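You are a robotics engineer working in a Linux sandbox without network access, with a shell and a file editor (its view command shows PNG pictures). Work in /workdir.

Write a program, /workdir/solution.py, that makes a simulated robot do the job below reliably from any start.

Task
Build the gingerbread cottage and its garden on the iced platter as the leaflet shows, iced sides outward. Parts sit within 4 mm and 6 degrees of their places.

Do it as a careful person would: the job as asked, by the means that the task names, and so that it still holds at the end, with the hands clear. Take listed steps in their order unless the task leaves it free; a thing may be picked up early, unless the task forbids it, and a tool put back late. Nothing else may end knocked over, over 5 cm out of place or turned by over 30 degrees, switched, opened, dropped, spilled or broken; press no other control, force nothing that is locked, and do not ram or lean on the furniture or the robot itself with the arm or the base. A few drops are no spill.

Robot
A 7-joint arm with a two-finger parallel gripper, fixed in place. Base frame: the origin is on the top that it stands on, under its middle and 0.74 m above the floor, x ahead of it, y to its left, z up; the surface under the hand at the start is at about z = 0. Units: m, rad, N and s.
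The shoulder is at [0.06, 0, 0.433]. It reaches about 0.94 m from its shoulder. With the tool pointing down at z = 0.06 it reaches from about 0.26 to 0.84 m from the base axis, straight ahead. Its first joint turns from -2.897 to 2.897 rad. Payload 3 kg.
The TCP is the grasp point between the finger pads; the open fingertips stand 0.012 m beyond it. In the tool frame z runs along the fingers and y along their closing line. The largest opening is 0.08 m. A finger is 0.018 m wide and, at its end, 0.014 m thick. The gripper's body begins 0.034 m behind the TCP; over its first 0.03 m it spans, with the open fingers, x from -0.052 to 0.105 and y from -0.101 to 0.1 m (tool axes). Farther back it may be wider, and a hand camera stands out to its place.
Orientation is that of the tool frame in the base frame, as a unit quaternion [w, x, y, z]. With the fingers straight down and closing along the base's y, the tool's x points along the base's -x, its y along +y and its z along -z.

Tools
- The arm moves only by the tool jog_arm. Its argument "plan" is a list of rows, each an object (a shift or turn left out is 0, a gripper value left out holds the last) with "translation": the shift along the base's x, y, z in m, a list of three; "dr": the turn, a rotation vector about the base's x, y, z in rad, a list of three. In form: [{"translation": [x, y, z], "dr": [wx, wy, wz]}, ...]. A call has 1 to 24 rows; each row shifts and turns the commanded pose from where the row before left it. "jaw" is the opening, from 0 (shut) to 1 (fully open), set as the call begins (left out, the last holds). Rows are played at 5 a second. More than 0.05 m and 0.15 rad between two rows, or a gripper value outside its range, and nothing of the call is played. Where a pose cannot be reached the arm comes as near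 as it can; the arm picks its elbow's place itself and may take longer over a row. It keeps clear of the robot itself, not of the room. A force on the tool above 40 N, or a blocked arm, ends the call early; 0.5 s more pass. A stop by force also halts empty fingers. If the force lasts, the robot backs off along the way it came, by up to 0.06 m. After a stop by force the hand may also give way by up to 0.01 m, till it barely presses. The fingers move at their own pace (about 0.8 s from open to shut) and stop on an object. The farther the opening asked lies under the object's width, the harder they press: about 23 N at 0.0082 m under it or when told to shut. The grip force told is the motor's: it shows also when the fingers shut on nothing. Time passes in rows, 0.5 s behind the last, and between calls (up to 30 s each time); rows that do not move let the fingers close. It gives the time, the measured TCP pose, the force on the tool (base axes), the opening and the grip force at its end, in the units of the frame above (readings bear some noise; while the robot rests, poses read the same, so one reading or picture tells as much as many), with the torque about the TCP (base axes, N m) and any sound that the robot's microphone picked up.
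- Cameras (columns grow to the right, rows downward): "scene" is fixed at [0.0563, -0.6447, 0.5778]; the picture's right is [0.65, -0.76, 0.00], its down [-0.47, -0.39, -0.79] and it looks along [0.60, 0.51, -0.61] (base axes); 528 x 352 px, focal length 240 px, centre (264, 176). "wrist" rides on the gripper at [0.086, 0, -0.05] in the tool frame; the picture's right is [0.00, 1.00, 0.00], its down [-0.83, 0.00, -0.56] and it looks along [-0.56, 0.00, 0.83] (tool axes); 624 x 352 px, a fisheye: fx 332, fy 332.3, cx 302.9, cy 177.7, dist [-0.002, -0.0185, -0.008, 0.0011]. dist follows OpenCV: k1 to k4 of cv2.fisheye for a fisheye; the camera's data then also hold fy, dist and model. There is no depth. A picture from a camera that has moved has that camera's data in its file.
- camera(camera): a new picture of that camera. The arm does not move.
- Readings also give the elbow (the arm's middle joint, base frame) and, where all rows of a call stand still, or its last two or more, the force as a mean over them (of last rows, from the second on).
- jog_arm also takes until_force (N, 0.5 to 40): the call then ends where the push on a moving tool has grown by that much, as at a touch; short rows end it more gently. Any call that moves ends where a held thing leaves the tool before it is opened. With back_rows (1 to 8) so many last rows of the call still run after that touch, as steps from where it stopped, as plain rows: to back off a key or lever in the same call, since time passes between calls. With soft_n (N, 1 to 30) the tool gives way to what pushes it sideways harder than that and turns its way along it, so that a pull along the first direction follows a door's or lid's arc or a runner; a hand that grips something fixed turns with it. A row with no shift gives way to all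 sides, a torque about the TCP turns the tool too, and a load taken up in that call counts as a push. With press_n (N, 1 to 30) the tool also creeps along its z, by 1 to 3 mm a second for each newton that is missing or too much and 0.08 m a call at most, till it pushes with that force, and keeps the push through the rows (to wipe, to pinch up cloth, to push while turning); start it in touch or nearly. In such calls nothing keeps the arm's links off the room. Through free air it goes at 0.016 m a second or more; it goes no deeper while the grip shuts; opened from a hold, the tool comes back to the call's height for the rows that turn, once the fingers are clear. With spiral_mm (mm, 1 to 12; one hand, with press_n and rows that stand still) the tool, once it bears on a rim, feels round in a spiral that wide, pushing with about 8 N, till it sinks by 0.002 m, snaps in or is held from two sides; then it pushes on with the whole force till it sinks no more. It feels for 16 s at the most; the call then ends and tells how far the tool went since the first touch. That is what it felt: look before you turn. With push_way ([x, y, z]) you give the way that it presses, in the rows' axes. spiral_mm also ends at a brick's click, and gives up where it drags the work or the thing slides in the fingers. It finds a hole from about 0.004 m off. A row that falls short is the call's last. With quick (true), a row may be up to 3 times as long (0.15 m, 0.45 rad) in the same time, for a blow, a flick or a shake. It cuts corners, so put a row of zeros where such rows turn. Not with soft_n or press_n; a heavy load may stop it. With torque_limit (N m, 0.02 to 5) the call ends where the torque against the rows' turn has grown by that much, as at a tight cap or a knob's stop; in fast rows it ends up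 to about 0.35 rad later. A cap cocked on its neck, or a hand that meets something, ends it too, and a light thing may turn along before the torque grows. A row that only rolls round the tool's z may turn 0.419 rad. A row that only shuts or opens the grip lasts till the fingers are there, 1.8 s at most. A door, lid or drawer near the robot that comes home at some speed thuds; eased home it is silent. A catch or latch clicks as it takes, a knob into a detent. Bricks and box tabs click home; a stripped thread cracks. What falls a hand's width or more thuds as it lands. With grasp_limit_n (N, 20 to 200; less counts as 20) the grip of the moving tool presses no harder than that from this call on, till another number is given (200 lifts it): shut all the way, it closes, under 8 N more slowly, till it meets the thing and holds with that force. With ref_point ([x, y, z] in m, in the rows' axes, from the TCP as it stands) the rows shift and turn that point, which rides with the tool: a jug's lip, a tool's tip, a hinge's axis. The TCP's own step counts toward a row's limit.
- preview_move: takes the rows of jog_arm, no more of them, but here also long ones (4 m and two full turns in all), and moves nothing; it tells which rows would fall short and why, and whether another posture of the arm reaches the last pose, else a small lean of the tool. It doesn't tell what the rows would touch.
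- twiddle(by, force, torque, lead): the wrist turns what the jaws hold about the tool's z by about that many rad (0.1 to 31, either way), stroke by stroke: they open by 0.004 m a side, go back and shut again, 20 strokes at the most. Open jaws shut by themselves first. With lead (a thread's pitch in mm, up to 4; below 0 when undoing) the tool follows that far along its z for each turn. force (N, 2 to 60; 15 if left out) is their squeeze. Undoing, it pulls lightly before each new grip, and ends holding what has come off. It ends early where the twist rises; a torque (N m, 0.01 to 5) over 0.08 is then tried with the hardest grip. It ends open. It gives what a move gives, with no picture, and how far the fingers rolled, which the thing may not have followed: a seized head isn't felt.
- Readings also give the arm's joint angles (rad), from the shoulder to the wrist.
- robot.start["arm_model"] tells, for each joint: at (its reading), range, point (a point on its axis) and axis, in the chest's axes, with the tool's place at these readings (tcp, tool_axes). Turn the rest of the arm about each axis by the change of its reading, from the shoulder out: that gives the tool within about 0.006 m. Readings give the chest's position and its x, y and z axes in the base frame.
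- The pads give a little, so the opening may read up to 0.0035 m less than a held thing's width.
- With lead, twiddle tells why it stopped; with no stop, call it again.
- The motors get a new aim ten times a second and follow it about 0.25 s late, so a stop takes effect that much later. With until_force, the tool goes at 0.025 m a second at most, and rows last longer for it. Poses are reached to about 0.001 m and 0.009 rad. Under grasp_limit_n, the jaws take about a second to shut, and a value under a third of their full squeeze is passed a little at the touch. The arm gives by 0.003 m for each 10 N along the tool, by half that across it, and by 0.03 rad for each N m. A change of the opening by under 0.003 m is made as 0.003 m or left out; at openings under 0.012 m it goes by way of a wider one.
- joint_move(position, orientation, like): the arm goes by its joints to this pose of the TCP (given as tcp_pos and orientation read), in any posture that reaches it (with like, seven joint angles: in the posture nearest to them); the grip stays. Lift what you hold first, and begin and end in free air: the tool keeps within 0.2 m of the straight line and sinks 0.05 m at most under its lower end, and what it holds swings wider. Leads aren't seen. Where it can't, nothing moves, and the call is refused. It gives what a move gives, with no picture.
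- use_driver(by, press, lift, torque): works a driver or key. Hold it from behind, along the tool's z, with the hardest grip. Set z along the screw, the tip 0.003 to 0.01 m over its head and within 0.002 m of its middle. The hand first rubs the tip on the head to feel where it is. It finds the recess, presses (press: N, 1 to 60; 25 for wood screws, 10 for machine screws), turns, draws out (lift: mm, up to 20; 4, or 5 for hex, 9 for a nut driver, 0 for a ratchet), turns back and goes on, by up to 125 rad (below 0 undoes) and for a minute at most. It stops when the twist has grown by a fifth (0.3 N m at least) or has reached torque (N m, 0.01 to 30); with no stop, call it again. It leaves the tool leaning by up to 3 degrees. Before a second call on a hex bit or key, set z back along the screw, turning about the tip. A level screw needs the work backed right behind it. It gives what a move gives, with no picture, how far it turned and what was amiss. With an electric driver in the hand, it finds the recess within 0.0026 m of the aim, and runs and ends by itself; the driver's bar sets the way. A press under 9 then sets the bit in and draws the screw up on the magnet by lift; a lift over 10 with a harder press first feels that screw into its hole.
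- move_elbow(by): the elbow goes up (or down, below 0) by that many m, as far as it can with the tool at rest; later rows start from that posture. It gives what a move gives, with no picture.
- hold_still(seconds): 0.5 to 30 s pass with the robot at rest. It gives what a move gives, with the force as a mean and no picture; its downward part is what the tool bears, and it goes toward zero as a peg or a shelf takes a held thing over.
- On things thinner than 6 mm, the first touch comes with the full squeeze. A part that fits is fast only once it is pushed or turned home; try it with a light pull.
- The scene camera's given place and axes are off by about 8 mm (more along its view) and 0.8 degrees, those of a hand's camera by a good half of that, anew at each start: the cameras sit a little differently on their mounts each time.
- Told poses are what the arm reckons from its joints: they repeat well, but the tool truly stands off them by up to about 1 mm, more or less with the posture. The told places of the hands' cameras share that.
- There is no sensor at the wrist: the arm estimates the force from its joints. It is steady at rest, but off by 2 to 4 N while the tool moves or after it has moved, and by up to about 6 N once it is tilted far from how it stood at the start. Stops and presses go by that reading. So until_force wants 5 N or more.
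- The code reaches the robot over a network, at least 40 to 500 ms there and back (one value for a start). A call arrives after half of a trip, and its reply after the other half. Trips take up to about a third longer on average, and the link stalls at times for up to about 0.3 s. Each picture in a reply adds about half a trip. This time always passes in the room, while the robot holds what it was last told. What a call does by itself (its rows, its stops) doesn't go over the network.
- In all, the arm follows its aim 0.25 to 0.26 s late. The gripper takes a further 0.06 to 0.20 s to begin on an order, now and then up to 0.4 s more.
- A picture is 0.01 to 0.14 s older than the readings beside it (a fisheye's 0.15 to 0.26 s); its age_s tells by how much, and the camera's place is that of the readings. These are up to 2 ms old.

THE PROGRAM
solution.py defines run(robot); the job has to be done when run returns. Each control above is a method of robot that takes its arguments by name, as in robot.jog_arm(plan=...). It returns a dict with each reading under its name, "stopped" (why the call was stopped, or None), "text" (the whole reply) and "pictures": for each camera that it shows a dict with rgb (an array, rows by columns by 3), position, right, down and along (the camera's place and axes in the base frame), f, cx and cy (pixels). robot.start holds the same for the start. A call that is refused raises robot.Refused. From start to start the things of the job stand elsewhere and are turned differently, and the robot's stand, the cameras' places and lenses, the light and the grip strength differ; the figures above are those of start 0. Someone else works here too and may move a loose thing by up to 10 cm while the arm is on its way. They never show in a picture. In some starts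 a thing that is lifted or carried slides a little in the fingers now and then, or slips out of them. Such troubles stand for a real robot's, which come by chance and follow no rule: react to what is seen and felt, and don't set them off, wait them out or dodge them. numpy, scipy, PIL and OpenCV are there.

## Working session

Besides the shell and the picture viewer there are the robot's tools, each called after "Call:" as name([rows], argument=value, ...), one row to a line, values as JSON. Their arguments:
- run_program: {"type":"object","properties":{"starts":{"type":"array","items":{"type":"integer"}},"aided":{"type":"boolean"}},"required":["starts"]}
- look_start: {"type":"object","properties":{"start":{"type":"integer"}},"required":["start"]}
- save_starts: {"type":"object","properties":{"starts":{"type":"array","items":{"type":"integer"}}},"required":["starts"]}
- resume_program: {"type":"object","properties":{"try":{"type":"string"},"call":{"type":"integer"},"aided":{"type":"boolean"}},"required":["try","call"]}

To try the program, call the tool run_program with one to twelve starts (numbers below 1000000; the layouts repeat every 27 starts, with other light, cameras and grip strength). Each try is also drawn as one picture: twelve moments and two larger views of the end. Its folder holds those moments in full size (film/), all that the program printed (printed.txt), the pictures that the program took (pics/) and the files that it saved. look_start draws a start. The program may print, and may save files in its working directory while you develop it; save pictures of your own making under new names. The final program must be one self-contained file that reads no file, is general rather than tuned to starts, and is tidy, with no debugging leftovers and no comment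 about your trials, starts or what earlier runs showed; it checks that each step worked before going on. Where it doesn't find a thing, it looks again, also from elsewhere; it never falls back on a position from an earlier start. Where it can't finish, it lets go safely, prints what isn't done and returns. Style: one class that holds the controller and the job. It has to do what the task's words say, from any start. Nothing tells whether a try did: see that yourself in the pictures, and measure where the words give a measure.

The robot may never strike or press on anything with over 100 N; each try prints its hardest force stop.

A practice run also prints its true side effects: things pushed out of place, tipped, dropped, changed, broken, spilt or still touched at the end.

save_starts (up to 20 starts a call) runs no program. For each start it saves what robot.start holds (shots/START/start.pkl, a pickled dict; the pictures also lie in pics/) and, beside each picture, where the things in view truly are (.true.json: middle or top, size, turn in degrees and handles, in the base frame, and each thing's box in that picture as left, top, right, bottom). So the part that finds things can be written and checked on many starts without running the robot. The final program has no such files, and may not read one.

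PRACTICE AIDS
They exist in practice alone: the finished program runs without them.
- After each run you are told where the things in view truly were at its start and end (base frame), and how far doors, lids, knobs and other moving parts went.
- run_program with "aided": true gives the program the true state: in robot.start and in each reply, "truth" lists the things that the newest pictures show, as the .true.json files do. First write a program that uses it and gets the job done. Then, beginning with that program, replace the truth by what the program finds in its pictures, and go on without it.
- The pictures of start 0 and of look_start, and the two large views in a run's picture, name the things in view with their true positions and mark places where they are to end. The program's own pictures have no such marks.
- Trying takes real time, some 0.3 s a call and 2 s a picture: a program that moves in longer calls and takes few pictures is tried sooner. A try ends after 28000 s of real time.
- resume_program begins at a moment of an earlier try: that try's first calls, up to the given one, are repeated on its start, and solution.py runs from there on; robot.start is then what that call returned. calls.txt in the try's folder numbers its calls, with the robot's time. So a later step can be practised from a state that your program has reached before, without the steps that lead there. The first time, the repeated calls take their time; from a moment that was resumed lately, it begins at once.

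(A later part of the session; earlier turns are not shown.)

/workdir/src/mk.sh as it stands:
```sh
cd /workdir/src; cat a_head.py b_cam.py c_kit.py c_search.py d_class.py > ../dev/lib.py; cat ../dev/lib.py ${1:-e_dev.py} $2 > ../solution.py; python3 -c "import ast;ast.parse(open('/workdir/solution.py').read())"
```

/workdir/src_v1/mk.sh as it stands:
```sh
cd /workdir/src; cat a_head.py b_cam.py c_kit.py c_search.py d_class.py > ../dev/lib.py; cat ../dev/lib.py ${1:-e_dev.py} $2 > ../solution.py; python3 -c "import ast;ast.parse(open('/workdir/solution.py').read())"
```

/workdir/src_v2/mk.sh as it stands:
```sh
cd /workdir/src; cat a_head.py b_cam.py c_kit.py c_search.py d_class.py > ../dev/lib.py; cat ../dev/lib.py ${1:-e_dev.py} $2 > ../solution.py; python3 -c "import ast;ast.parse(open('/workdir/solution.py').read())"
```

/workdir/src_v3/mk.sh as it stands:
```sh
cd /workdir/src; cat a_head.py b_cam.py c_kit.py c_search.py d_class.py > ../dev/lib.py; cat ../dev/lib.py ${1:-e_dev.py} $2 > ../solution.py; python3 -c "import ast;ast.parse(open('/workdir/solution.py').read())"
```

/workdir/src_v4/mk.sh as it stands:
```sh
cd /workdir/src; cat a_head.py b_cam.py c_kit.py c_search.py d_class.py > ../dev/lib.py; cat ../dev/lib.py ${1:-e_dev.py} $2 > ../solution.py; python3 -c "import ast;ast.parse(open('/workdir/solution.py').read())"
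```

```bash
cd /workdir; sed -n 310,500p src/d_class.py
```

```text
            view.pose = view.told @ self.mount
            view.to_tool = inv(view.pose) @ shifted(view.hand, self.offset)
        self.board_colour = board_colour_in(views[0], self.platter.pose)
        return [classify(view, self.board_colour) for view in views]

    def views_round(self, x, y, turn=0):
        """Pictures of a spot (in the platter's frame) from above and from four sides."""
        target = self.on_platter(x, y, 30)
        eyes = [frame(x, y, 0, turn) @ [dx, dy, z, 1] for dx, dy, z in
                ((-150, -60, 310), (-40, 130, 300), (0, 0, 340), (50, -130, 300), (160, 50, 280))]
        return [self.look_from(self.on_platter(*eye[:3]), target) for eye in eyes]

    def best_match(self, candidates, views, upright):
        """Fits (part, pose) candidates to the views; gives the part that matches best its pose, and returns it."""
        fits = []
        for part, part.pose in candidates:
            rack = [Record(shape=KINDS[part.name].rack, pose=part.pose)] if upright and KINDS[part.name].rack else []
            fit(views, [(part, slack_of(part, upright))], self.scenery(part) + rack, (8, 6, 4, 3, 2), (0, 0))
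            fits.append((part.matched * part.share, part, part.share, part.pose))
        _, part, part.share, part.pose = max(fits, key=lambda found: found[0])
        return part

    def recognise(self, views, upright):
        """Gives the parts that are not yet found the poses in which the views show them."""
        corner, size = (frame(-125, -395), (330, 790, 145)) if upright else (frame(-230, -500), (460, 1000, 180))
        hull = carve(views, self.scenery(), self.leaflet, self.platter.pose @ corner, size)
        for body in self.scenery()[len(self.furniture):]:
            erase(hull, body, 3)
        tried, guesses, fresh = {name: [] for name in KINDS}, {}, []
        while kinds := {part.name: part for part in self.parts if not part.found and len(tried[part.name]) < 7}:
            guesses = {name: guesses.get(name) or seek(name, hull, upright, self.rng, tried[name]) for name in kinds}
            name = max(kinds, key=lambda n: (guesses[n][0] - 0.2) * KINDS[n].shape.radius ** 0.5)
            best, pose = guesses.pop(name)
            if best < 0.25:
                break
            poses = [pose]
            while len(poses) < (2 if upright else 6) and (
                    rival := seek(name, hull, upright, self.rng, tried[name] + poses))[0] > 0.7 * best:
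                poses.append(rival[1])
            alike = [part for part in kinds.values() if KINDS[part.name].rack is KINDS[name].rack and upright] or [kinds[name]]
            part = self.best_match(product(alike, poses), views, upright)
            part.found = part.share > 0.33 and part.matched > 60
            if part.found:
                fresh.append(part)
                erase(hull, part, 9)
                guesses = {name: (score, pose) for name, (score, pose) in guesses.items() if pose is not None
                           and norm(carry_points(pose, KINDS[name].shape.centre) - centre_of(part)) > 70}
            else:
                tried[name] += poses + [pose]
        return self.confirm(fresh, views, upright)

    def confirm(self, fresh, views, upright):
        """Adjusts the views and freshly found parts to each other; keeps those that then match, each the right way round."""
        racks = {part: Record(shape=KINDS[part.name].rack, pose=part.pose) for part in fresh if upright and KINDS[part.name].rack}
        known = [self.platter] + [part for part in self.parts if part.found and part not in fresh]
        fit(views, [(body, FIXED) for body in known] + [(part, slack_of(part, upright)) for part in fresh],
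            self.furniture[1:] + self.racks + list(racks.values()), drift=(1.0, 0.003))
        for part in fresh:
            part.found, part.views = part.share > 0.42, []
            if part.found and part in racks:
                racks[part].pose = part.pose
                self.racks.append(racks[part])
        fresh = [part for part in fresh if part.found]
        for first, second in combinations(fresh, 2):
            if {first.name, second.name} in LOOK_ALIKES:
                self.tell_apart(first, second, views)
        for part in fresh:
            if part.name == "candy stick":
                part.pose = rolled_upright(part)
            if not KINDS[part.name].two_faced and iced_side(part, views, self.scenery()) < 0:
                part.pose = part.pose @ frame(yaw=180)
            if part.home is None:
                part.home = part.pose
        return fresh

    def tell_apart(self, first, second, views):
        """Lets two parts of like outline change places if the board shows through them so."""
        vote = 0
        for view in views:
            shown = []
            for _ in range(2):
                shown.append(render(view, self.scenery() + [hand_in(view)])[2] == BOARD)
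                first.pose, second.pose = second.pose, first.pose
            covered = view.like[BOARD][::2, ::2] - 0.5
            vote += covered[shown[0]].sum() - covered[shown[1]].sum()
        if vote > 0:
            first.pose, second.pose = second.pose, first.pose

    def survey(self, views):
        """Finds every part of the kit on the board."""
        self.parts = [Record(name=name, shape=sort.shape, pose=None, found=False, place=None, home=None, views=[])
                      for name, sort in KINDS.items() for _ in range(sort.count)]
        for turn in (0, 90):
            views = views + self.views_round(40, 280, turn) + self.views_round(40, -280, turn)
            for upright in (True, True, False)[:3 if turn else 2]:
                self.recognise(views, upright)
                if all(part.found for part in self.parts):
                    return

    def review(self, views):
        """Holds all known parts against the views; notes those that have gone or left their places."""
        known = [part for part in self.parts if part.found]
        before = [part.pose for part in known]
        fit(views, [(self.platter, FIXED)] + [(part, LOOSE) for part in known], self.furniture[1:] + self.racks, (8, 5, 3, 2))
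        for part, pose in zip(known, before):
            part.found = part.share > 0.35 or part.expected < 100
            if part.expected < 100 or gap(pose, part.pose, part.shape.centre)[0] < 2:
                part.pose = pose
            else:
                part.views = []
        for part in [part for part in known if part.place]:
            if not (part.found and self.sits(part, part.place)) or KINDS[part.name].rack is HOLDER:
                with suppress(Stuck):
                    self.inspect(part)
            if not (part.found and self.sits(part, part.place)):
                part.place = None

    def find_again(self, part):
        """Searches for a part round where it was last, and then all over the board."""
        self.follow([shifted(self.tool, UP * max(0, 200 - self.tool[2, 3]))], 10)
        self.set_jaws(25)
        last = (0, 0) if part.pose is None else carry_points(inv(self.platter.pose), centre_of(part))[:2]
        views = []
        for (x, y), turn in [(last, 0), (last, 90), ((40, 0), 0), ((40, 280), 0), ((40, -280), 0)]:
            views += self.views_round(x, y, turn)
            self.recognise(views, False)
            self.review(views)
            if part.found:
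                return
        raise Stuck(f"the {part.name} was not found")

    def register(self, views, part=None):
        """Learns the arm's error hereabouts from the platter and what stands on it; with part, measures that too."""
        anchors = [self.platter] + [p for p in self.parts if p.place and p is not part]
        others = [body for body in self.scenery(part) if not any(body is anchor for anchor in anchors)]
        if self.held:
            others.append(Record(shape=self.held.shape, pose=self.told @ self.held.in_hand))
        fit(views, [(body, FIXED) for body in anchors] + ([(part, LOOSE)] if part else []), others,
            (12, 8, 5, 3, 2, 2) if part else (6, 4, 3, 2))
        self.arm_error = views[-1].pose @ inv(views[-1].told @ self.mount)

    def locate(self, part, views):
        """Fits a part's pose to new views and to those taken since it was last touched."""
        before = part.pose
        part.views += views
        self.register(part.views, part)
        if part.share < 0.7:
            leans = [before @ frame(z=7, pitch=pitch, roll=roll) @ frame(z=-7) for pitch, roll in product((-11, 0, 11), repeat=2)]
            self.best_match(product([part], [part.pose] + leans), part.views, False)
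            self.register(part.views, part)
        fit(views, [(part, FIXED)], self.scenery(part), ())
        part.found = part.share > 0.37
        if not part.found:
            part.pose, part.place, part.views = before, None, []
            raise Stuck(f"the {part.name} is not where it was")

    def inspect(self, part):
        """Measures a part's pose from above."""
        face, foot = part.pose[:3, 0] * (1 if part.pose[2, 0] > -0.3 else -1), part.pose[:3, 1]
        eyes = [centre_of(part) + 185 * unit(UP + out * face + along * foot) for out, along in ((0.45, -0.45), (0.45, 0.45), (-0.3, 0))]
        self.locate(part, [self.look_from(eye, centre_of(part)) for eye in eyes])

    def measure(self, part, hold):
        """Measures a part's pose from both sides of where the hand takes it."""
        views = []
        for side in sorted((-55, 55), key=lambda y: gap(self.tool, part.pose @ hold.pose @ frame(y=y))[0]):
            for back, rise in ((55, 0), (55, 30), (80, 40), (60, 80), (100, 80)):
                pose = shifted(part.pose @ hold.pose @ frame(y=side, z=-back), UP * rise)
                if self.room(pose, 12) >= 12 and self.reachable(pose):
                    self.travel(pose)
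                    views.append(self.look())
                    break
            else:
                views.append(self.look_from(centre_of(part) + 200 * UP + side * (part.pose @ hold.pose)[:3, 1], centre_of(part)))
        self.locate(part, views)

    # ------------------------------------------------------------ picking and placing

    def can_hold(self, part, pose, hold, opening):
        """Whether the hand, that far open, gets to and away from the part at that pose."""
        tool = pose @ hold.pose
        return (tool[2, 2] < -0.3 and self.room(tool, 1, opening, part) > -0.5
                and all(self.room(tool @ frame(z=-back), 2, opening, part) > 0.5 for back in (15, 35))
                and self.reachable(tool) and self.reachable(tool @ frame(z=-35), 0.03))

    def holds(self, part, pose):
        return [hold for hold in KINDS[part.name].grips if self.can_hold(part, pose, hold, hold.width + 12)]

    def transfer(self, part, start, holds, goals):
        """The most upright of the grips that takes a part from start to one of the goals, and that goal; or None."""
        options = sorted(product(holds, goals), key=lambda option: (
```

```bash
cd /workdir; cat src/b_cam.py src/c_search.py
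```

```text
# ---------------------------------------------------------------- pictures

def make_view(picture, mount):
    """A hand camera picture with its lens and its pose, corrected by the camera's mounting error."""
    u, _, v = np.linalg.svd(np.array([picture["right"], picture["down"], picture["along"]]).T)
    told = frame(*np.array(picture["position"]) * 1000)
    told[:3, :3] = u @ v
    return Record(told=told, pose=told @ mount, rgb=np.asarray(picture["rgb"]),
                  focal=np.array([picture["f"], picture.get("fy", picture["f"])]),
                  middle=np.array([picture["cx"], picture["cy"]]), lens=np.r_[np.array(picture["dist"])[::-1], 1])


def project(view, points):
    local = (points - view.pose[:3, 3]) @ view.pose[:3, :3]
    radius = np.maximum(np.hypot(local[..., 0], local[..., 1]), 1e-9)
    angle = np.minimum(np.arctan2(radius, local[..., 2]), 1.45)
    return local[..., :2] * (angle * np.polyval(view.lens, angle * angle) / radius)[..., None] * view.focal + view.middle


def rays_of(view, pixels):
    flat = (pixels - view.middle) / view.focal
    angle = bent = norm(flat, axis=-1)
    for _ in range(6):
        angle = bent / np.polyval(view.lens, np.minimum(angle, 1.45) ** 2)
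    return np.concatenate([unit(flat) * np.sin(angle)[..., None], np.cos(angle)[..., None]], -1) @ view.pose[:3, :3].T


def in_picture(view, pixels, border=3):
    return ((pixels > border) & (pixels < np.array(view.rgb.shape[1::-1]) - 1 - border)).all(-1)


def read(image, pixels):
    return ndimage.map_coordinates(image, [pixels[..., 1], pixels[..., 0]], float, order=1, mode="nearest")


def cast(eye, rays, bodies):
    """Distance to, body index of and colour of what each ray meets first."""
    depth, owner, colour = np.full(len(rays), np.inf), np.full(len(rays), -1), np.full(len(rays), OTHER)

    def passing(origin, directions, ball):
        toward = ball.centre - origin
        return np.flatnonzero(directions @ toward > np.sqrt(toward @ toward - ball.radius ** 2)
                              if norm(toward) > ball.radius else np.ones(len(directions), bool))

    for index, body in enumerate(bodies):
        origin, local = carry_points(inv(body.pose), eye), rays @ body.pose[:3, :3]
        near = passing(origin, local, body.shape)
        local = local[near]
        for piece in body.shape.solids if len(near) else []:
            some = passing(origin, local, piece)
            if len(some):
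                rate = local[some] @ piece.planes[:, :3].T
                reach = -(piece.planes[:, :3] @ origin + piece.planes[:, 3]) / np.where(rate == 0, 1e-12, rate)
                enter, leave = np.where(rate < 0, reach, 0).max(1), np.where(rate >= 0, reach, np.inf).min(1)
                hit = (enter < leave) & (enter < depth[near[some]])
                which = near[some[hit]]
                depth[which], owner[which], colour[which] = enter[hit], index, piece.colour
    return depth, owner, colour


def render(view, bodies, step=2):
    """What the model expects at every step-th pixel."""
    rows, columns = view.rgb.shape[:2]
    pixels = np.stack(np.meshgrid(np.arange(0, columns, step), np.arange(0, rows, step)), -1)
    layers = cast(view.pose[:3, 3], rays_of(view, pixels.reshape(-1, 2)), bodies)
    return [layer.reshape(pixels.shape[:2]) for layer in layers]


def ramp(value, low, high):
    return np.clip((value - low) / (high - low), 0, 1)


def classify(view, board_colour):
    """Adds to a view how much each pixel looks like each colour of the kit, judged against the board.

    BOARD and PALE tell dough and icing from the board by hue alone, which also holds in the shade.
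    """
    view.tone = (cv2.GaussianBlur(np.float32(view.rgb), (0, 0), 0.7) + 2) / np.float32(board_colour + 2)
    red, blue = (np.log(view.tone[..., k] / view.tone[..., 1]) for k in (0, 2))
    green = ramp(-red, 0.02, 0.2) * ramp(-blue, 0.1, 0.35)
    foliage = np.minimum(cv2.dilate(green, np.ones((7, 7))), ramp(-blue, 0.15, 0.35))
    view.like = {BOARD: np.maximum(ramp(red, 0.08, 0.33), foliage), PALE: ramp(red + blue, 0.05, 0.22), GREEN: green,
                 DOUGH: np.maximum(ramp(red, 0.46, 0.58) * ramp(-blue, 0.18, 0.38), foliage),
                 ICING: ramp(-red, -0.45, -0.3) * ramp(np.log(view.tone[..., 2]), -0.5, 0.7),
                 YELLOW: ramp(-blue, 0.5, 0.85) * ramp(-red, -0.56, -0.46) * ramp(red, 0.1, 0.25),
                 PINK: ramp(red, 0.45, 0.65) * ramp(blue, 0.12, 0.3)}
    return view


def outline_of(view, body, bodies):
    """The body's silhouette points that stand out against what lies behind them."""
    eye = view.pose[:3, 3]
    edges = body.shape.edges @ body.pose[:3, :3].T
    sight = edges[:, 0] + body.pose[:3, 3] - eye
    keep = ((edges[:, 2] * sight).sum(1) * (edges[:, 3] * sight).sum(1) < 0) & (body.shape.colours < WOOD)
    edges, sight, colours = edges[keep], sight[keep], body.shape.colours[keep]
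    normal = np.cross(edges[:, 1], unit(sight))
    keep = (norm(normal, axis=1) > 0.25) & in_picture(view, project(view, eye + sight))
    edges, sight, colours, normal = edges[keep], sight[keep], colours[keep], unit(normal[keep])
    normal *= np.sign((normal * (edges[:, 2] + edges[:, 3])).sum(1))[:, None]
    distance = norm(sight, axis=1)
    aside = normal * distance[:, None] / view.focal[0]
    depth, _, colour = cast(eye, unit(np.r_[sight - 0.3 * aside, sight + 2 * aside]), bodies)
    depth, behind = depth.reshape(2, -1), colour.reshape(2, -1)[1]
    keep = (depth[0] > distance - 10) & (depth[1] > distance - 0.5) & (behind != colours)
    colours = np.select([behind != BOARD, colours == DOUGH, colours == ICING], [colours, BOARD, PALE], colours)
    return eye + sight[keep], normal[keep], edges[keep, 1], colours[keep]


def match_outline(view, body, bodies, reach):
    """Looks for the silhouette in the picture, up to reach pixels across it."""
    points, normal, tangent, colours = outline_of(view, body, bodies)
    pixels = project(view, points)
    across = unit(project(view, points + 0.1 * tangent) - pixels)[:, ::-1] * [1, -1]
    scale = ((project(view, points + 0.1 * normal) - pixels) * across).sum(1) / 0.1
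    across, scale = across * np.sign(scale)[:, None], abs(scale)
    steps = np.arange(-reach - 2, reach + 2.01, 0.5)
    lines = pixels[:, None] + steps[:, None] * across[:, None]
    like = np.zeros(lines.shape[:2])
    for colour in np.unique(colours):
        like[colours == colour] = read(view.like[colour], lines[colours == colour])
    tone = np.stack([read(view.tone[..., k], lines) for k in range(3)], -1)
    drop = np.clip(like[:, :-6] - like[:, 6:], 0, 1)
    sharp = norm(tone[:, 2:-4] - tone[:, 4:-2], axis=-1) * np.minimum(drop, 0.4)
    steps = steps[3:-3]
    best = np.clip((drop * np.sqrt(sharp) * np.exp(-0.5 * (steps / reach) ** 2)).argmax(1), 2, len(steps) - 3)
    rows = np.arange(len(best))
    best = np.clip(best - 2 + sharp[rows[:, None], best[:, None] + np.arange(-2, 3)].argmax(1), 1, len(steps) - 2)
    a, b, c = (sharp[rows, best + k] for k in (-1, 0, 1))
    offset = steps[best] + np.clip(0.25 * (a - c) / np.minimum(a - 2 * b + c, -1e-9), -0.5, 0.5)
    found = (drop[rows, best] > 0.25) & (b >= a) & (b >= c)
    return Record(points=points[found], normal=normal[found], scale=scale[found], offset=offset[found],
                  expected=len(points), all=pixels)


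def hand_in(view):
    return Record(shape=view.fingers, pose=view.pose @ view.to_tool)


def fit(views, free, scenery, reaches=(6, 4, 3, 2), drift=(1.0, 0.002)):
    """Moves the free bodies till their silhouettes lie on the pictures' edges.

    free lists (body, slack): the body may give by about slack (mm and rad along its own axes).
    Each view may give by drift, as the arm's told pose is a little off.  Notes in each body how
    many of its silhouette points should show, and how many and what share of them then lie on an edge.
    """
    first_view = 6 * len(free)
    slack = np.concatenate([give for _, give in free] + [np.repeat(drift, 3)] * len(views))
    total = np.zeros(len(slack))
    for reach in reaches:
        rows, offsets = [], []
        for k, view in enumerate(views):
            bodies = scenery + [body for body, _ in free] + [hand_in(view)]
            for i, (body, _) in enumerate(free):
                seen = match_outline(view, body, bodies, reach)
                pull = seen.normal * seen.scale[:, None]

                def moving(axes, about):
                    return np.c_[pull @ axes, np.cross(seen.points - about, pull) @ axes]

                row = np.zeros((len(pull), len(slack)))
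                row[:, 6 * i:6 * i + 6] = moving(body.pose[:3, :3], centre_of(body))
                row[:, first_view + 6 * k:first_view + 6 * k + 6] = -moving(view.pose[:3, :3], view.pose[:3, 3])
                rows.append(row)
                offsets.append(seen.offset)
        rows, offsets = np.concatenate(rows) * slack, np.concatenate(offsets)
        step = np.zeros(len(slack))
        for spread in np.geomspace(reach, max(0.6, reach / 5), 8):
            weighted = rows.T / (1 + ((offsets - rows @ step) / spread) ** 2) ** 2 / 2
            step = np.linalg.solve(weighted @ rows + np.eye(len(slack)), weighted @ offsets - total)
        total += step
        step = (step * slack).reshape(-1, 6)
        for (body, _), move in zip(free, step):
            body.pose = body.pose @ twist(move, body.shape.centre)
        for view, move in zip(views, step[len(free):]):
            view.pose = view.pose @ twist(move)
    for body, _ in free:
        seen = [match_outline(view, body, scenery + [b for b, _ in free] + [hand_in(view)], 3) for view in views]
        body.matched, body.expected = sum((abs(s.offset) < 1.2).sum() for s in seen), sum(s.expected for s in seen)
        body.share = body.matched / max(1, body.expected)


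# ---------------------------------------------------------------- searching

def spot_platter(view):
    """The platter's rough pose from the pattern of its icing beads, and how well that fits."""
    cell, count, half = 4.0, 150, 42
    white = np.float32(view.rgb.min(-1)) + 2
    white = ramp(cv2.GaussianBlur(white, (0, 0), 1) / cv2.GaussianBlur(white, (0, 0), 10), 1.2, 2).astype(np.float32)
    steps = np.arange(-count, count + 1) * cell
    xs, ys = np.meshgrid(steps + view.pose[0, 3], steps + view.pose[1, 3], indexing="ij")
    pixels = project(view, np.stack([xs, ys, np.full_like(xs, 29)], -1))
    top_view = cv2.GaussianBlur((read(white, pixels) * in_picture(view, pixels)).astype(np.float32), (0, 0), 1)
    best = (0, None)
    for yaw in range(0, 360, 2):
        pattern = np.zeros((2 * half + 1, 2 * half + 1), np.float32)
        np.add.at(pattern, tuple((np.round(carry_points(frame(yaw=yaw), BEADS)[:, :2] / cell).astype(int) + half).T), 1)
        pattern = cv2.GaussianBlur(pattern, (0, 0), 1.2)
        score = cv2.matchTemplate(top_view, pattern, cv2.TM_CCOEFF_NORMED)
        score *= cv2.matchTemplate(top_view, pattern, cv2.TM_CCORR) > 0.1 * pattern.sum()
        i, j = np.unravel_index(score.argmax(), score.shape)
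        if score[i, j] > best[0]:
            best = (score[i, j], frame(xs[i + half, j + half], ys[i + half, j + half], 0, yaw))
    return best


def board_colour_in(view, platter_pose):
    beside = [(x, y, BOARD_TOP) for x in range(-80, 81, 10) for y in (-160, 160)] + [(115, y, BOARD_TOP) for y in range(-130, 131, 10)]
    pixels = project(view, carry_points(platter_pose, beside))
    return np.array([np.median(read(view.rgb[..., k], pixels[in_picture(view, pixels)])) for k in range(3)])


def colour_masks(view):
    """Which pixels may show a part of each colour."""
    red = np.log(view.tone[..., 0] / view.tone[..., 1])
    dough = view.like[DOUGH] > 0.3
    dough |= ndimage.binary_closing(dough, np.ones((9, 9))) & (view.like[BOARD] > 0.5)
    white = (view.like[PALE] > 0.4) & (view.tone[..., 2] > 0.6) & (red < 0.27)
    masks = {DOUGH: dough, ICING: white, YELLOW: view.like[YELLOW] > 0.3, PINK: view.like[PINK] > 0.3}
    return {colour: cv2.dilate(cv2.morphologyEx(mask.astype(np.uint8), cv2.MORPH_CLOSE, np.ones((5, 5))), np.ones((2, 2)))
            for colour, mask in masks.items()}


def carve(views, known, leaflet, corner, size, cell=3.0):
    """For each colour, the cells of a box that look so from all sides and are not explained by known bodies."""
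    counts = np.ceil(np.array(size) / cell).astype(int)
    points = carry_points(np.float32(corner), np.indices(counts, np.float32).reshape(3, -1).T * cell)
    colours = (DOUGH, ICING, YELLOW, PINK)
    misses, fresh = np.zeros((2, len(colours), len(points)), np.int8)
    for view in views:
        depth, owner, shown = render(view, known + [hand_in(view)])
        backed = (owner >= 0) & (render(view, [leaflet])[0] > depth)
        depth = ndimage.minimum_filter(depth, 3)
        masks = colour_masks(view)
        explained = [ndimage.binary_dilation(np.isin(shown, (colour, GREEN)) | ~backed, iterations=2) for colour in colours]
        for alive in np.array_split(np.flatnonzero((misses < 2).any(0)), 16):
            pixels = project(view, points[alive])
            alive, (us, vs) = alive[in_picture(view, pixels)], np.round(pixels[in_picture(view, pixels)]).astype(int).T
            seen = norm(points[alive] - view.pose[:3, 3], axis=1) < depth[vs // 2, us // 2] + 2
            for k, colour in enumerate(colours):
                misses[k, alive] += seen & (masks[colour][vs, us] == 0)
                fresh[k, alive] += seen & (masks[colour][vs, us] > 0) & ~explained[k][vs // 2, us // 2]
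    full = np.float32((misses == 0) & (fresh >= 2)) + np.float32((misses == 1) & (fresh >= 4)) / 2
    grids = [np.pad(grid.reshape(counts)[1:-2, 1:-2, 1:-2], (1, 2)) for grid in full]
    return Record(corner=corner, cell=cell, grids=dict(zip(colours, grids)))


@lru_cache(maxsize=None)
def probes(name):
    """Points in a part's middle plane: inside it, with their colours, and just outside its outline."""
    body = KINDS[name].shape
    step = 2 if len(body.solids) < 3 and KINDS[name].colour != DOUGH else 3
    points = np.array([(0, y, z) for y in np.arange(-78, 79, step) for z in np.arange(-9, 129, step)], float)
    depths = np.array([depth_inside([s], points) for s in body.solids])
    inside, outside = np.flatnonzero(depths.max(0) > 1.5), np.flatnonzero((depths.max(0) < -2.5) & (depths.max(0) > -7))
    outside = outside[points[outside, 2] > 10] if KINDS[name].rack else outside
    inside, outside = (np.random.default_rng(0).permutation(some)[:110] for some in (inside, outside))
    return points[inside], np.array([s.colour for s in body.solids])[depths.argmax(0)[inside]], points[outside]


def seek(name, hull, upright, rng, tried=()):
    """The pose in which a part fills the carved cells best, other than the tried ones: a random search that narrows down."""
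    inside, colours, outside = probes(name)
    main, centre = KINDS[name].colour, KINDS[name].shape.centre
    grids = {colour: ndimage.uniform_filter(hull.grids[colour], 2, origin=-1) for colour in np.unique(colours)}
    cells = np.argwhere(hull.grids[main] == 1) * hull.cell
    if not len(cells):
        return 0, None

    def filled(colour, points):
        index = (points / hull.cell).astype(int)
        return grids[colour][tuple(np.clip(index[..., k], 0, grids[colour].shape[k] - 1) for k in range(3))].mean(1)

    def rate(turns, places):
        at = lambda points: np.einsum("nij,pj->npi", turns, points - centre, optimize=True) + places[:, None]
        score = np.mean([filled(c, at(inside[colours == c])) for c in grids], axis=0) - filled(main, at(outside))
        for pose in (inv(hull.corner) @ pose for pose in tried):
            alike = (abs(turns[:, :, 0] @ pose[:3, 0]) > 0.95) & (turns[:, :, 2] @ pose[:3, 2] > 0.95)
            score[alike & (norm(places - carry_points(pose, centre), axis=1) < 20)] = -1
        return score

    count, free = 20000, not upright
    angles = np.c_[rng.uniform(0, 360, count), rng.choice([0, 90, -90, 45, -45], count) + rng.normal(0, 15, count),
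                   rng.choice([0, 0, 0, 45, -45, 90, -90, 180], count)]
    turns = Rotation.from_euler("ZYX", angles * (1, free, free), degrees=True)
    places = cells[rng.integers(len(cells), size=count)] - turns.apply(rng.choice(inside[colours == main], count) - centre)
    in_rack = upright and KINDS[name].rack is not None
    if in_rack:
        places[:, 2] = centre[2] + BOARD_TOP
    for spread in np.geomspace(6, 0.7, 12):
        scores = np.concatenate([rate(turns[i:i + 2000].as_matrix(), places[i:i + 2000]) for i in range(0, len(places), 2000)])
        order = np.argsort(-scores)
        distinct = order[np.sort(np.unique(np.round(places[order] / (4 * spread)), axis=0, return_index=True)[1])]
        parents = np.repeat(distinct[:50], 40)
        noise = rng.normal(0, spread, (len(parents), 6)) * [1, 1, not in_rack, free, free, 1]
        noise[::40] = 0
        turns = Rotation.from_rotvec(noise[:, 3:] / KINDS[name].shape.radius) * turns[parents]
        places = places[parents] + noise[:, :3]
    pose = frame(*places[0])
    pose[:3, :3] = turns[0].as_matrix()
    return scores.max(), hull.corner @ pose @ frame(*-centre)


def erase(hull, body, margin):
    for grid in hull.grids.values():
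        cells = np.argwhere(grid > 0)
        near = depth_inside(body.shape.solids, carry_points(inv(body.pose) @ hull.corner, cells * hull.cell)) > -margin
        grid[tuple(cells[near].T)] = 0


def iced_side(part, views, bodies):
    """+1 or -1: which face of a part shows the thin white lines."""
    inside = np.array(list(product([0], np.arange(-55, 56, 2.0), np.arange(14, 112, 2.0))))
    inside = inside[depth_inside(part.shape.solids, inside) > 3.5]
    samples = {1: [], -1: []}
    for view, side in product(views, samples):
        sight = carry_points(part.pose, inside + [4.5 * side, 0, 0]) - view.pose[:3, 3]
        pixels = project(view, view.pose[:3, 3] + sight)
        clear = cast(view.pose[:3, 3], unit(sight), bodies + [hand_in(view)])[0] > norm(sight, axis=1)
        clear &= in_picture(view, pixels) & (unit(sight) @ part.pose[:3, 0] * side < -0.2)
        blue = view.tone[..., 2]
        samples[side] += list(read(blue / cv2.morphologyEx(blue, cv2.MORPH_OPEN, np.ones((7, 7))), pixels[clear]) > 2.2)
    white = {side: (np.sum(found) + 0.03 * 100) / (len(found) + 100) for side, found in samples.items()}
    return 1 if white[1] >= white[-1] else -1
```

```bash
cd /workdir; cat src/e_dev.py src/x0.py src/x7.py; cat dev/rp.py
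```

```text
import pickle, time, traceback
CAP = 1300
class Proxy:
    def __init__(s, r):
        s.r = r; s.start = r.start; s.Refused = r.Refused; s.n = 0; s.t = 0; s.t0 = time.time(); s.truth = {}; s.last = r.start
        if 'wrist' not in s.start['pictures']: s.start = dict(s.start, pictures=r.camera(camera='wrist')['pictures'])
        s.f = open('log.txt', 'w'); s.calls = open('calls.pkl', 'wb'); s.b = None; pickle.dump(('start', {}, s.start), s.calls)
    def log(s, *a):
        print(f'[{s.n} {s.t:.0f}]', *a, file=s.f, flush=True)
    def __getattr__(s, name):
        def call(**k):
            s.n += 1
            if s.n > CAP or time.time() - s.t0 > 3300: raise SystemExit('cap')
            try: r = getattr(s.r, name)(**k)
            except s.r.Refused as e:
                s.log('REFUSED', name, str(e)[:200]); pickle.dump((name, k, str(e)), s.calls); raise
            pickle.dump((name, k, r), s.calls); s.calls.flush(); s.t = r.get('t', s.t); s.last = r
            if r['stopped'] or 'heard' in r['text']: s.log('STOP', name, (r['stopped'] or '')[:130], r.get('wrist_force'), [l for l in r['text'].split('\n') if 'heard' in l])
            return r
        return call
def six(M): return np.round(np.r_[M[:3, 3], np.degrees(Rotation.from_matrix(M[:3, :3]).as_rotvec())], 1)
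class Dev(CottageBuilder):
    def rel(s, M): return six(inv(s.platter.pose) @ M)
    def true(s, part):
        tr = s.robot.last.get('truth')
        if not tr: return ''
        tr = tr if isinstance(tr, list) else tr['things']
        c = [t for t in tr if all(w in t['name'] for w in part.name.split())]
        if not c: return ''
        t = min(c, key=lambda t: norm(np.array(t['centre']) * 1000 - centre_of(part)))
        return f"true {np.round(carry_points(inv(s.platter.pose), np.array(t['centre']) * 1000))} y{t['yaw']} t{t['tilt']}"
    def calibrate(s):
        r = super().calibrate(); s.robot.log('cal', len(r), six(s.mount), six(s.platter.pose), s.board_colour.round(), s.offset.round(1)); return r
    def recognise(s, views, upright):
        t = time.time(); r = super().recognise(views, upright)
        for p in r: s.robot.log(' found', p.name, s.rel(p.pose), p.matched, round(p.share, 2), s.true(p))
        s.robot.log('recognise', len(views), upright, round(time.time() - t, 1)); return r
    def plan(s, part, goals):
        t = time.time()
        try: h, g = super().plan(part, goals)
        except Stuck as e: s.robot.log('NOPLAN', part.name, len(s.holds(part, part.pose)), round(time.time() - t, 1)); raise
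        s.robot.log('plan', part.name, 'grip', np.round(h.pose[:3, 3]), np.round(h.pose[:3, 2], 2), h.pose[:3, 1], 'goal', s.rel(g.pose), round(time.time() - t, 1)); return h, g
    def locate(s, part, views):
        P = part.pose
        try: super().locate(part, views)
        finally: s.robot.log(' meas', part.name, s.rel(part.pose), 'd', six(inv(P) @ part.pose), part.matched, round(part.share, 2), 'arm', np.round((s.tool - s.told)[:3, 3], 1), s.true(part))
    def swing_to(s, goal, joints):
        if s.held: s.robot.log(' SWING with part')
        return super().swing_to(goal, joints)
    def pick(s, part, hold):
        super().pick(part, hold)
        if s.robot.last['gripper_force'] > 23 or not hold.by_faces: s.robot.log(' GRIPF', s.robot.last['gripper_force'], s.opening, s.true(part))
    def put_back(s, part):
        s.robot.log('PUTBACK', part.name); super().put_back(part)
    def find_again(s, part):
        s.robot.log('LOST', part.name); super().find_again(part)
    def let_go(s, p, hold):
        if s.held: s.robot.log(' release', s.rel(p.pose), s.robot.last.get('wrist_force'), 'arm', np.round((s.tool - s.told)[:3, 3], 1), s.platter.matched, s.true(p))
        super().let_go(p, hold)
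    def stand_up(s, part, goal):
        s.robot.log('STANDUP', part.name); super().stand_up(part, goal)
    def review(s, views):
        was = [bool(p.place) for p in s.parts]; super().review(views)
        s.robot.log('REVIEW', ' '.join(f"{p.name[:4]}:{getattr(p, 'share', 0):.2f}/{getattr(p, 'expected', 0)}" + ('' if p.found else '!LOST') + ('!OFF' if w and not p.place else '') for p, w in zip(s.parts, was)))
        s.robot.hold_still(seconds=0.5)
    def advance(s, target):
        try: super().advance(target)
        except (Stuck, Dropped) as e: s.robot.log('TROUBLE', repr(e)); raise
def run(robot):
    np.set_printoptions(suppress=True, linewidth=200); t = time.time(); P = Proxy(robot); b = Dev(P)
    try: b.build()
    except BaseException: P.log(traceback.format_exc()); print('EXC')
    P.log('end', round(time.time() - t))

RACK=[('door gable',-5,-285),('heart gable',-85,-285),('wall',0,250),('wall',80,250),('roof',80,-285),('roof',160,-285),('candy stick',165,0),('forked tree',-85,210),('arched tree',-85,315),('fence',160,210),('fence',160,315),('yellow lollipop',0,360),('pink lollipop',80,360)]
def nominal(b):
    W=b.platter.pose
    b.parts=[Record(name=m,shape=KINDS[m].shape,pose=W@frame(x,y,21 if 'stick' in m else 12),found=True,place=None,views=[]) for m,x,y in RACK]
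    for p in b.parts: p.home=p.pose
    b.racks=[Record(shape=KINDS[p.name].rack,pose=p.pose.copy(),name=p.name) for p in b.parts if KINDS[p.name].rack]
def tr(P,name):
    t=P.last['truth']; t=t if isinstance(t,list) else t['things']; c=[x for x in t if all(w in x['name'] for w in name.split())]
    return c[0] if c else {'tilt':-1}

def run(robot):
    np.set_printoptions(suppress=True, linewidth=200); P = Proxy(robot); b = Dev(P); out=[]
    b.find_platter(); b.calibrate(); nominal(b); rng=np.random.default_rng(int(abs(b.mount[0,3])*1e4)); t0=time.time()
    part,target=b.parts[11],LEAFLET[11]; G=b.platter.pose@target.pose
    def T():
        t=tr(P,part.name); return (t['tilt'],)+tuple(carry_points(inv(G),np.array(t['centre'])*1000)[:2].round().astype(int).tolist()) if t['tilt']>=0 else (-1,0,0)
    fails=0
    while time.time()-t0<900 and fails<4:
        try:
            if not b.held:
                if not part.found:
                    t=tr(P,part.name); h=G@frame(z=7); z=unit(np.array(t['centre'])*1000-h[:3,3])
                    if t['tilt']>25 or z[2]<.9: break
                    x=unit(np.cross(h[:3,1],z)); h[:3,:3]=np.array([x,np.cross(z,x),z]).T; part.pose=h@frame(z=-7); part.found=True
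                KINDS[part.name].grips=KINDS[part.name].grips[:2]
                hold,goal=b.plan(part,b.goals(part,target)); b.measure(part,hold); b.pick(part,hold)
                tool=lambda h,y=0: shifted(goal.pose@frame(x=y),UP*h)@inv(part.in_hand)
                b.travel(tool(25)); b.register([b.look()]); b.follow([tool(17)],5); b.follow([tool(2)],2,until_force=10)
            mode=float(rng.choice([1.,0,-1.])); op=float(rng.choice([8.3,9,10])); sweep=float(rng.choice([0,1,1.5]))
            b.follow([tool(mode)],1); i=P.n; b.look(); r=[T()]; rel=b.rel(b.tool@part.in_hand)[:3]-target.pose[:3,3]; o0=b.opening
            b.held=None; b.follow([],jaw=op/80); b.follow([]); o1=b.opening; r.append(T()); b.look()
            if sweep:
                b.follow([tool(mode,sweep)],.5); b.follow([tool(mode,-sweep)],.5); b.follow([tool(mode)],.5)
            r.append(T()); b.look()
            b.follow([],jaw=26/80); b.follow([]); r.append(T()); b.look()
            P.log('TRIAL',i,mode,op,sweep,rel.round(1),round(o0,1),round(o1,1),*r)
            if r[-1][0]>=0 and abs(r[-1][2])<=1 and r[-1][0]<3:
                b.follow([tool(0)],1); b.follow([],jaw=0,grasp_limit_n=20); b.held=part; b.follow([tool(3)],1)
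            else:
                part.pose=b.tool@part.in_hand; b.follow([b.tool@frame(z=-35)],8); b.inspect(part)
        except (Stuck,Dropped) as e:
            P.log('TROUBLE',repr(e)); fails+=1
import sys,pickle,time,glob
exec(open('/workdir/dev/lib.py').read())
def six(M): return np.round(np.r_[M[:3, 3], np.degrees(Rotation.from_matrix(M[:3, :3]).as_rotvec())], 1)
from mont import mont,bright
np.set_printoptions(precision=2,suppress=True,linewidth=200)
def load(run):
    f=open(glob.glob(f'/workdir/runs/{run}*/calls.pkl')[0],'rb'); out=[]
    while True:
        try: out.append(pickle.load(f))
        except EOFError: return out
def things(tr): return tr if isinstance(tr,list) else tr['things']
def rebuild(C,upto=None):
    """builder with calibration from the first calls; returns builder and {call index: view}"""
    class R:
        start=C[0][2]; Refused=Exception
    if 'wrist' not in R.start['pictures']:
        i=[c[0] for c in C].index('camera'); R.start=dict(C[i-1][2],pictures=C[i][2]['pictures'],arm_model=R.start['arm_model'])
    b=CottageBuilder(R); cams=[i for i,c in enumerate(C) if c[0]=='camera']; st={'k':0}
    def prev(i):
        while C[i][0]=='camera' or isinstance(C[i][2],str): i-=1
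        return C[i][2]
    def cam(camera):
        return C[st['i']][2]
    R.camera=staticmethod(cam); look0=b.look
    def at(i):
        st['i']=i; b.note(prev(i)); return look0()
    def look():
        st['k']+=1; return at(cams[st['k']-1])
    b.look=look; b.travel=lambda *a,**k:None; b.follow=lambda *a,**k:True; b.set_jaws=lambda *a:None
    b.find_platter(); b.cal=b.calibrate(); b.at=at; b.cams=cams; b.st=st
    return b
def overlay(v,bodies,scen=[],k=3,crop=None,reach=3,pad=12):
    im=cv2.resize(bright(v.rgb),None,fx=k,fy=k,interpolation=cv2.INTER_CUBIC); allp=[]
    for b in bodies:
        s=match_outline(v,b,scen+bodies+[hand_in(v)],reach); allp.append(s.all)
        for p in s.all: cv2.circle(im,tuple(np.round((p+.5)*k-.5).astype(int)),1,(0,0,255),-1)
        for p,o in zip(project(v,s.points),s.offset): cv2.circle(im,tuple(np.round((p+.5)*k-.5).astype(int)),1,(0,255,255) if abs(o)<0.7 else (255,0,255) if o>0 else (255,255,0),-1)
    if crop is None:
        a=np.concatenate(allp); crop=np.r_[np.maximum(a.min(0)-pad,0),a.max(0)+pad].astype(int) if len(a) else (0,0,50,50)
    return im[crop[1]*k:crop[3]*k,crop[0]*k:crop[2]*k][::-1,::-1]
def pack(ims,width=1900,fn='/workdir/v.png'):
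    rows=[[]]
    for i in ims:
        if sum(j.shape[1]+4 for j in rows[-1])+i.shape[1]>width and rows[-1]: rows.append([])
        rows[-1].append(i)
    out=[]
    for r in rows:
        h=max(i.shape[0] for i in r); o=np.hstack([np.pad(i,((0,h-i.shape[0]+4),(0,4),(0,0))) for i in r])[:,:width]; out.append(np.pad(o,((0,0),(0,width-o.shape[1]),(0,0))))
    cv2.imwrite(fn,np.vstack(out)[:,:,::-1])
def pics(C,idx,cols=3,k=1): mont([bright(C[i][2]['pictures']['wrist']['rgb'][::-1,::-1]) for i in idx],cols,k=k,labels=idx)
def tool_of(r):
    M=frame(*np.array(r['tcp_pos'])*1000); M[:3,:3]=Rotation.from_quat(np.roll(r['orientation'],-1)).as_matrix(); return M
def track(C,name,a,b):
    last=None
    for i in range(a,min(b,len(C))):
        n,k,r=C[i]
        if isinstance(r,str) or 'tcp_pos' not in r: continue
        T=tool_of(r); c=[t for t in things(r['truth']) if name in t['name']]
        if not c: continue
        t=min(c,key=lambda t:norm(np.array(t['centre'])*1000-T[:3,3])); p=np.array(t['centre'])*1000
        print(i,r['t'],np.round(T[:3,3],1),'op',round(r['opening']*1000,1),'in tool',np.round(carry_points(inv(T),p),1),t['yaw'],t['tilt'],'F',r['wrist_force'],'S' if r['stopped'] else '')
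LAYS={0:(520,235,0),1:(420,335,0),2:(520,185,0),4:(498.5,-95.5,-45),9:(470,285,0),22:(470,235,0)}
for a,bs in{0:(10,14,17,18,24,25),1:(7,),2:(3,8,11,13,15,16,19,20,21,26),4:(5,6,12),22:(23,)}.items():
    for b in bs: LAYS[b]=LAYS[a]
def WOF(run): x,y,a=LAYS[int(run.split('start')[1])%27]; return frame(x,y,0,a)
RACK=[('door gable',-5,-285),('heart gable',-85,-285),('wall',0,250),('wall',80,250),('roof',80,-285),('roof',160,-285),('candy stick',165,0),('forked tree',-85,210),('arched tree',-85,315),('fence',160,210),('fence',160,315),('yellow lollipop',0,360),('pink lollipop',80,360)]
def nominal(b,n):
    W=b.platter.pose
    b.parts=[Record(name=m,shape=KINDS[m].shape,pose=W@frame(x,y,21 if 'stick' in m else 12),found=True,place=None,views=[]) for m,x,y in RACK]
    b.racks=[Record(shape=KINDS[p.name].rack,pose=p.pose.copy(),name=p.name) for p in b.parts if KINDS[p.name].rack]
    for p,tg in zip(b.parts[:n],LEAFLET): p.pose=W@tg.pose; p.place=tg
    for p,(m,x,y) in zip(b.parts,RACK): p.home=W@frame(x,y,21 if 'stick' in m else 12)
```

```bash
cd /workdir; sh src/mk.sh; cp -r src src_v5; ls runs | tail -20; ls runs/030_start109; cat runs/030_start109/printed.txt | head; cat dev/t45.py; cd dev; OMP_NUM_THREADS=1 python3 t45.py 2>&1 | head -40
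```

```text
029_start11
029_start22
029_start4
030_start108
030_start109
030_start110
030_start112
030_start115
030_start117
030_start119
030_start120
030_start122
030_start130
030_start131
031_start108
031_start109
031_start112
031_start117
031_start122
031_start130
calls.pkl
calls.txt
film
film.png
log.txt
pics
printed.txt
solution.py
Stopped: the yellow lollipop did not get to its place: the yellow lollipop is not where it was
Not in place: yellow lollipop, pink lollipop
exec(open('rp.py').read())
for run in sys.argv[1:]:
    C=load(run); o=[]
    for i,(n,k,r) in enumerate(C):
        if 'grasp_limit_n' in k and not isinstance(r,str) and i+2<len(C) and 'opening' in C[i+1][2]:
            ts=[t for t in things(r['truth']) if 'platter' not in t['name'] and 'board' not in t['name'] and 'leaflet' not in t['name']]
            t=min(ts,key=lambda t:norm(np.array(t['centre'])*1000-carry_points(tool_of(r),[0,0,20])))
            nm=t['name'].split()[-1][:4]
            o.append(f"{nm} {r['opening']*1000:.1f}/{r['gripper_force']:.0f}>{C[i+1][2]['opening']*1000:.1f}/{C[i+1][2]['gripper_force']:.0f}")
    shut=[r['gripper_force'] for n,k,r in C if not isinstance(r,str) and r.get('opening',1)<0.0005 and r['gripper_force']>3]
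    print(run[-3:],'full',np.median(shut) if shut else '?',' '.join(o[:15]))
```

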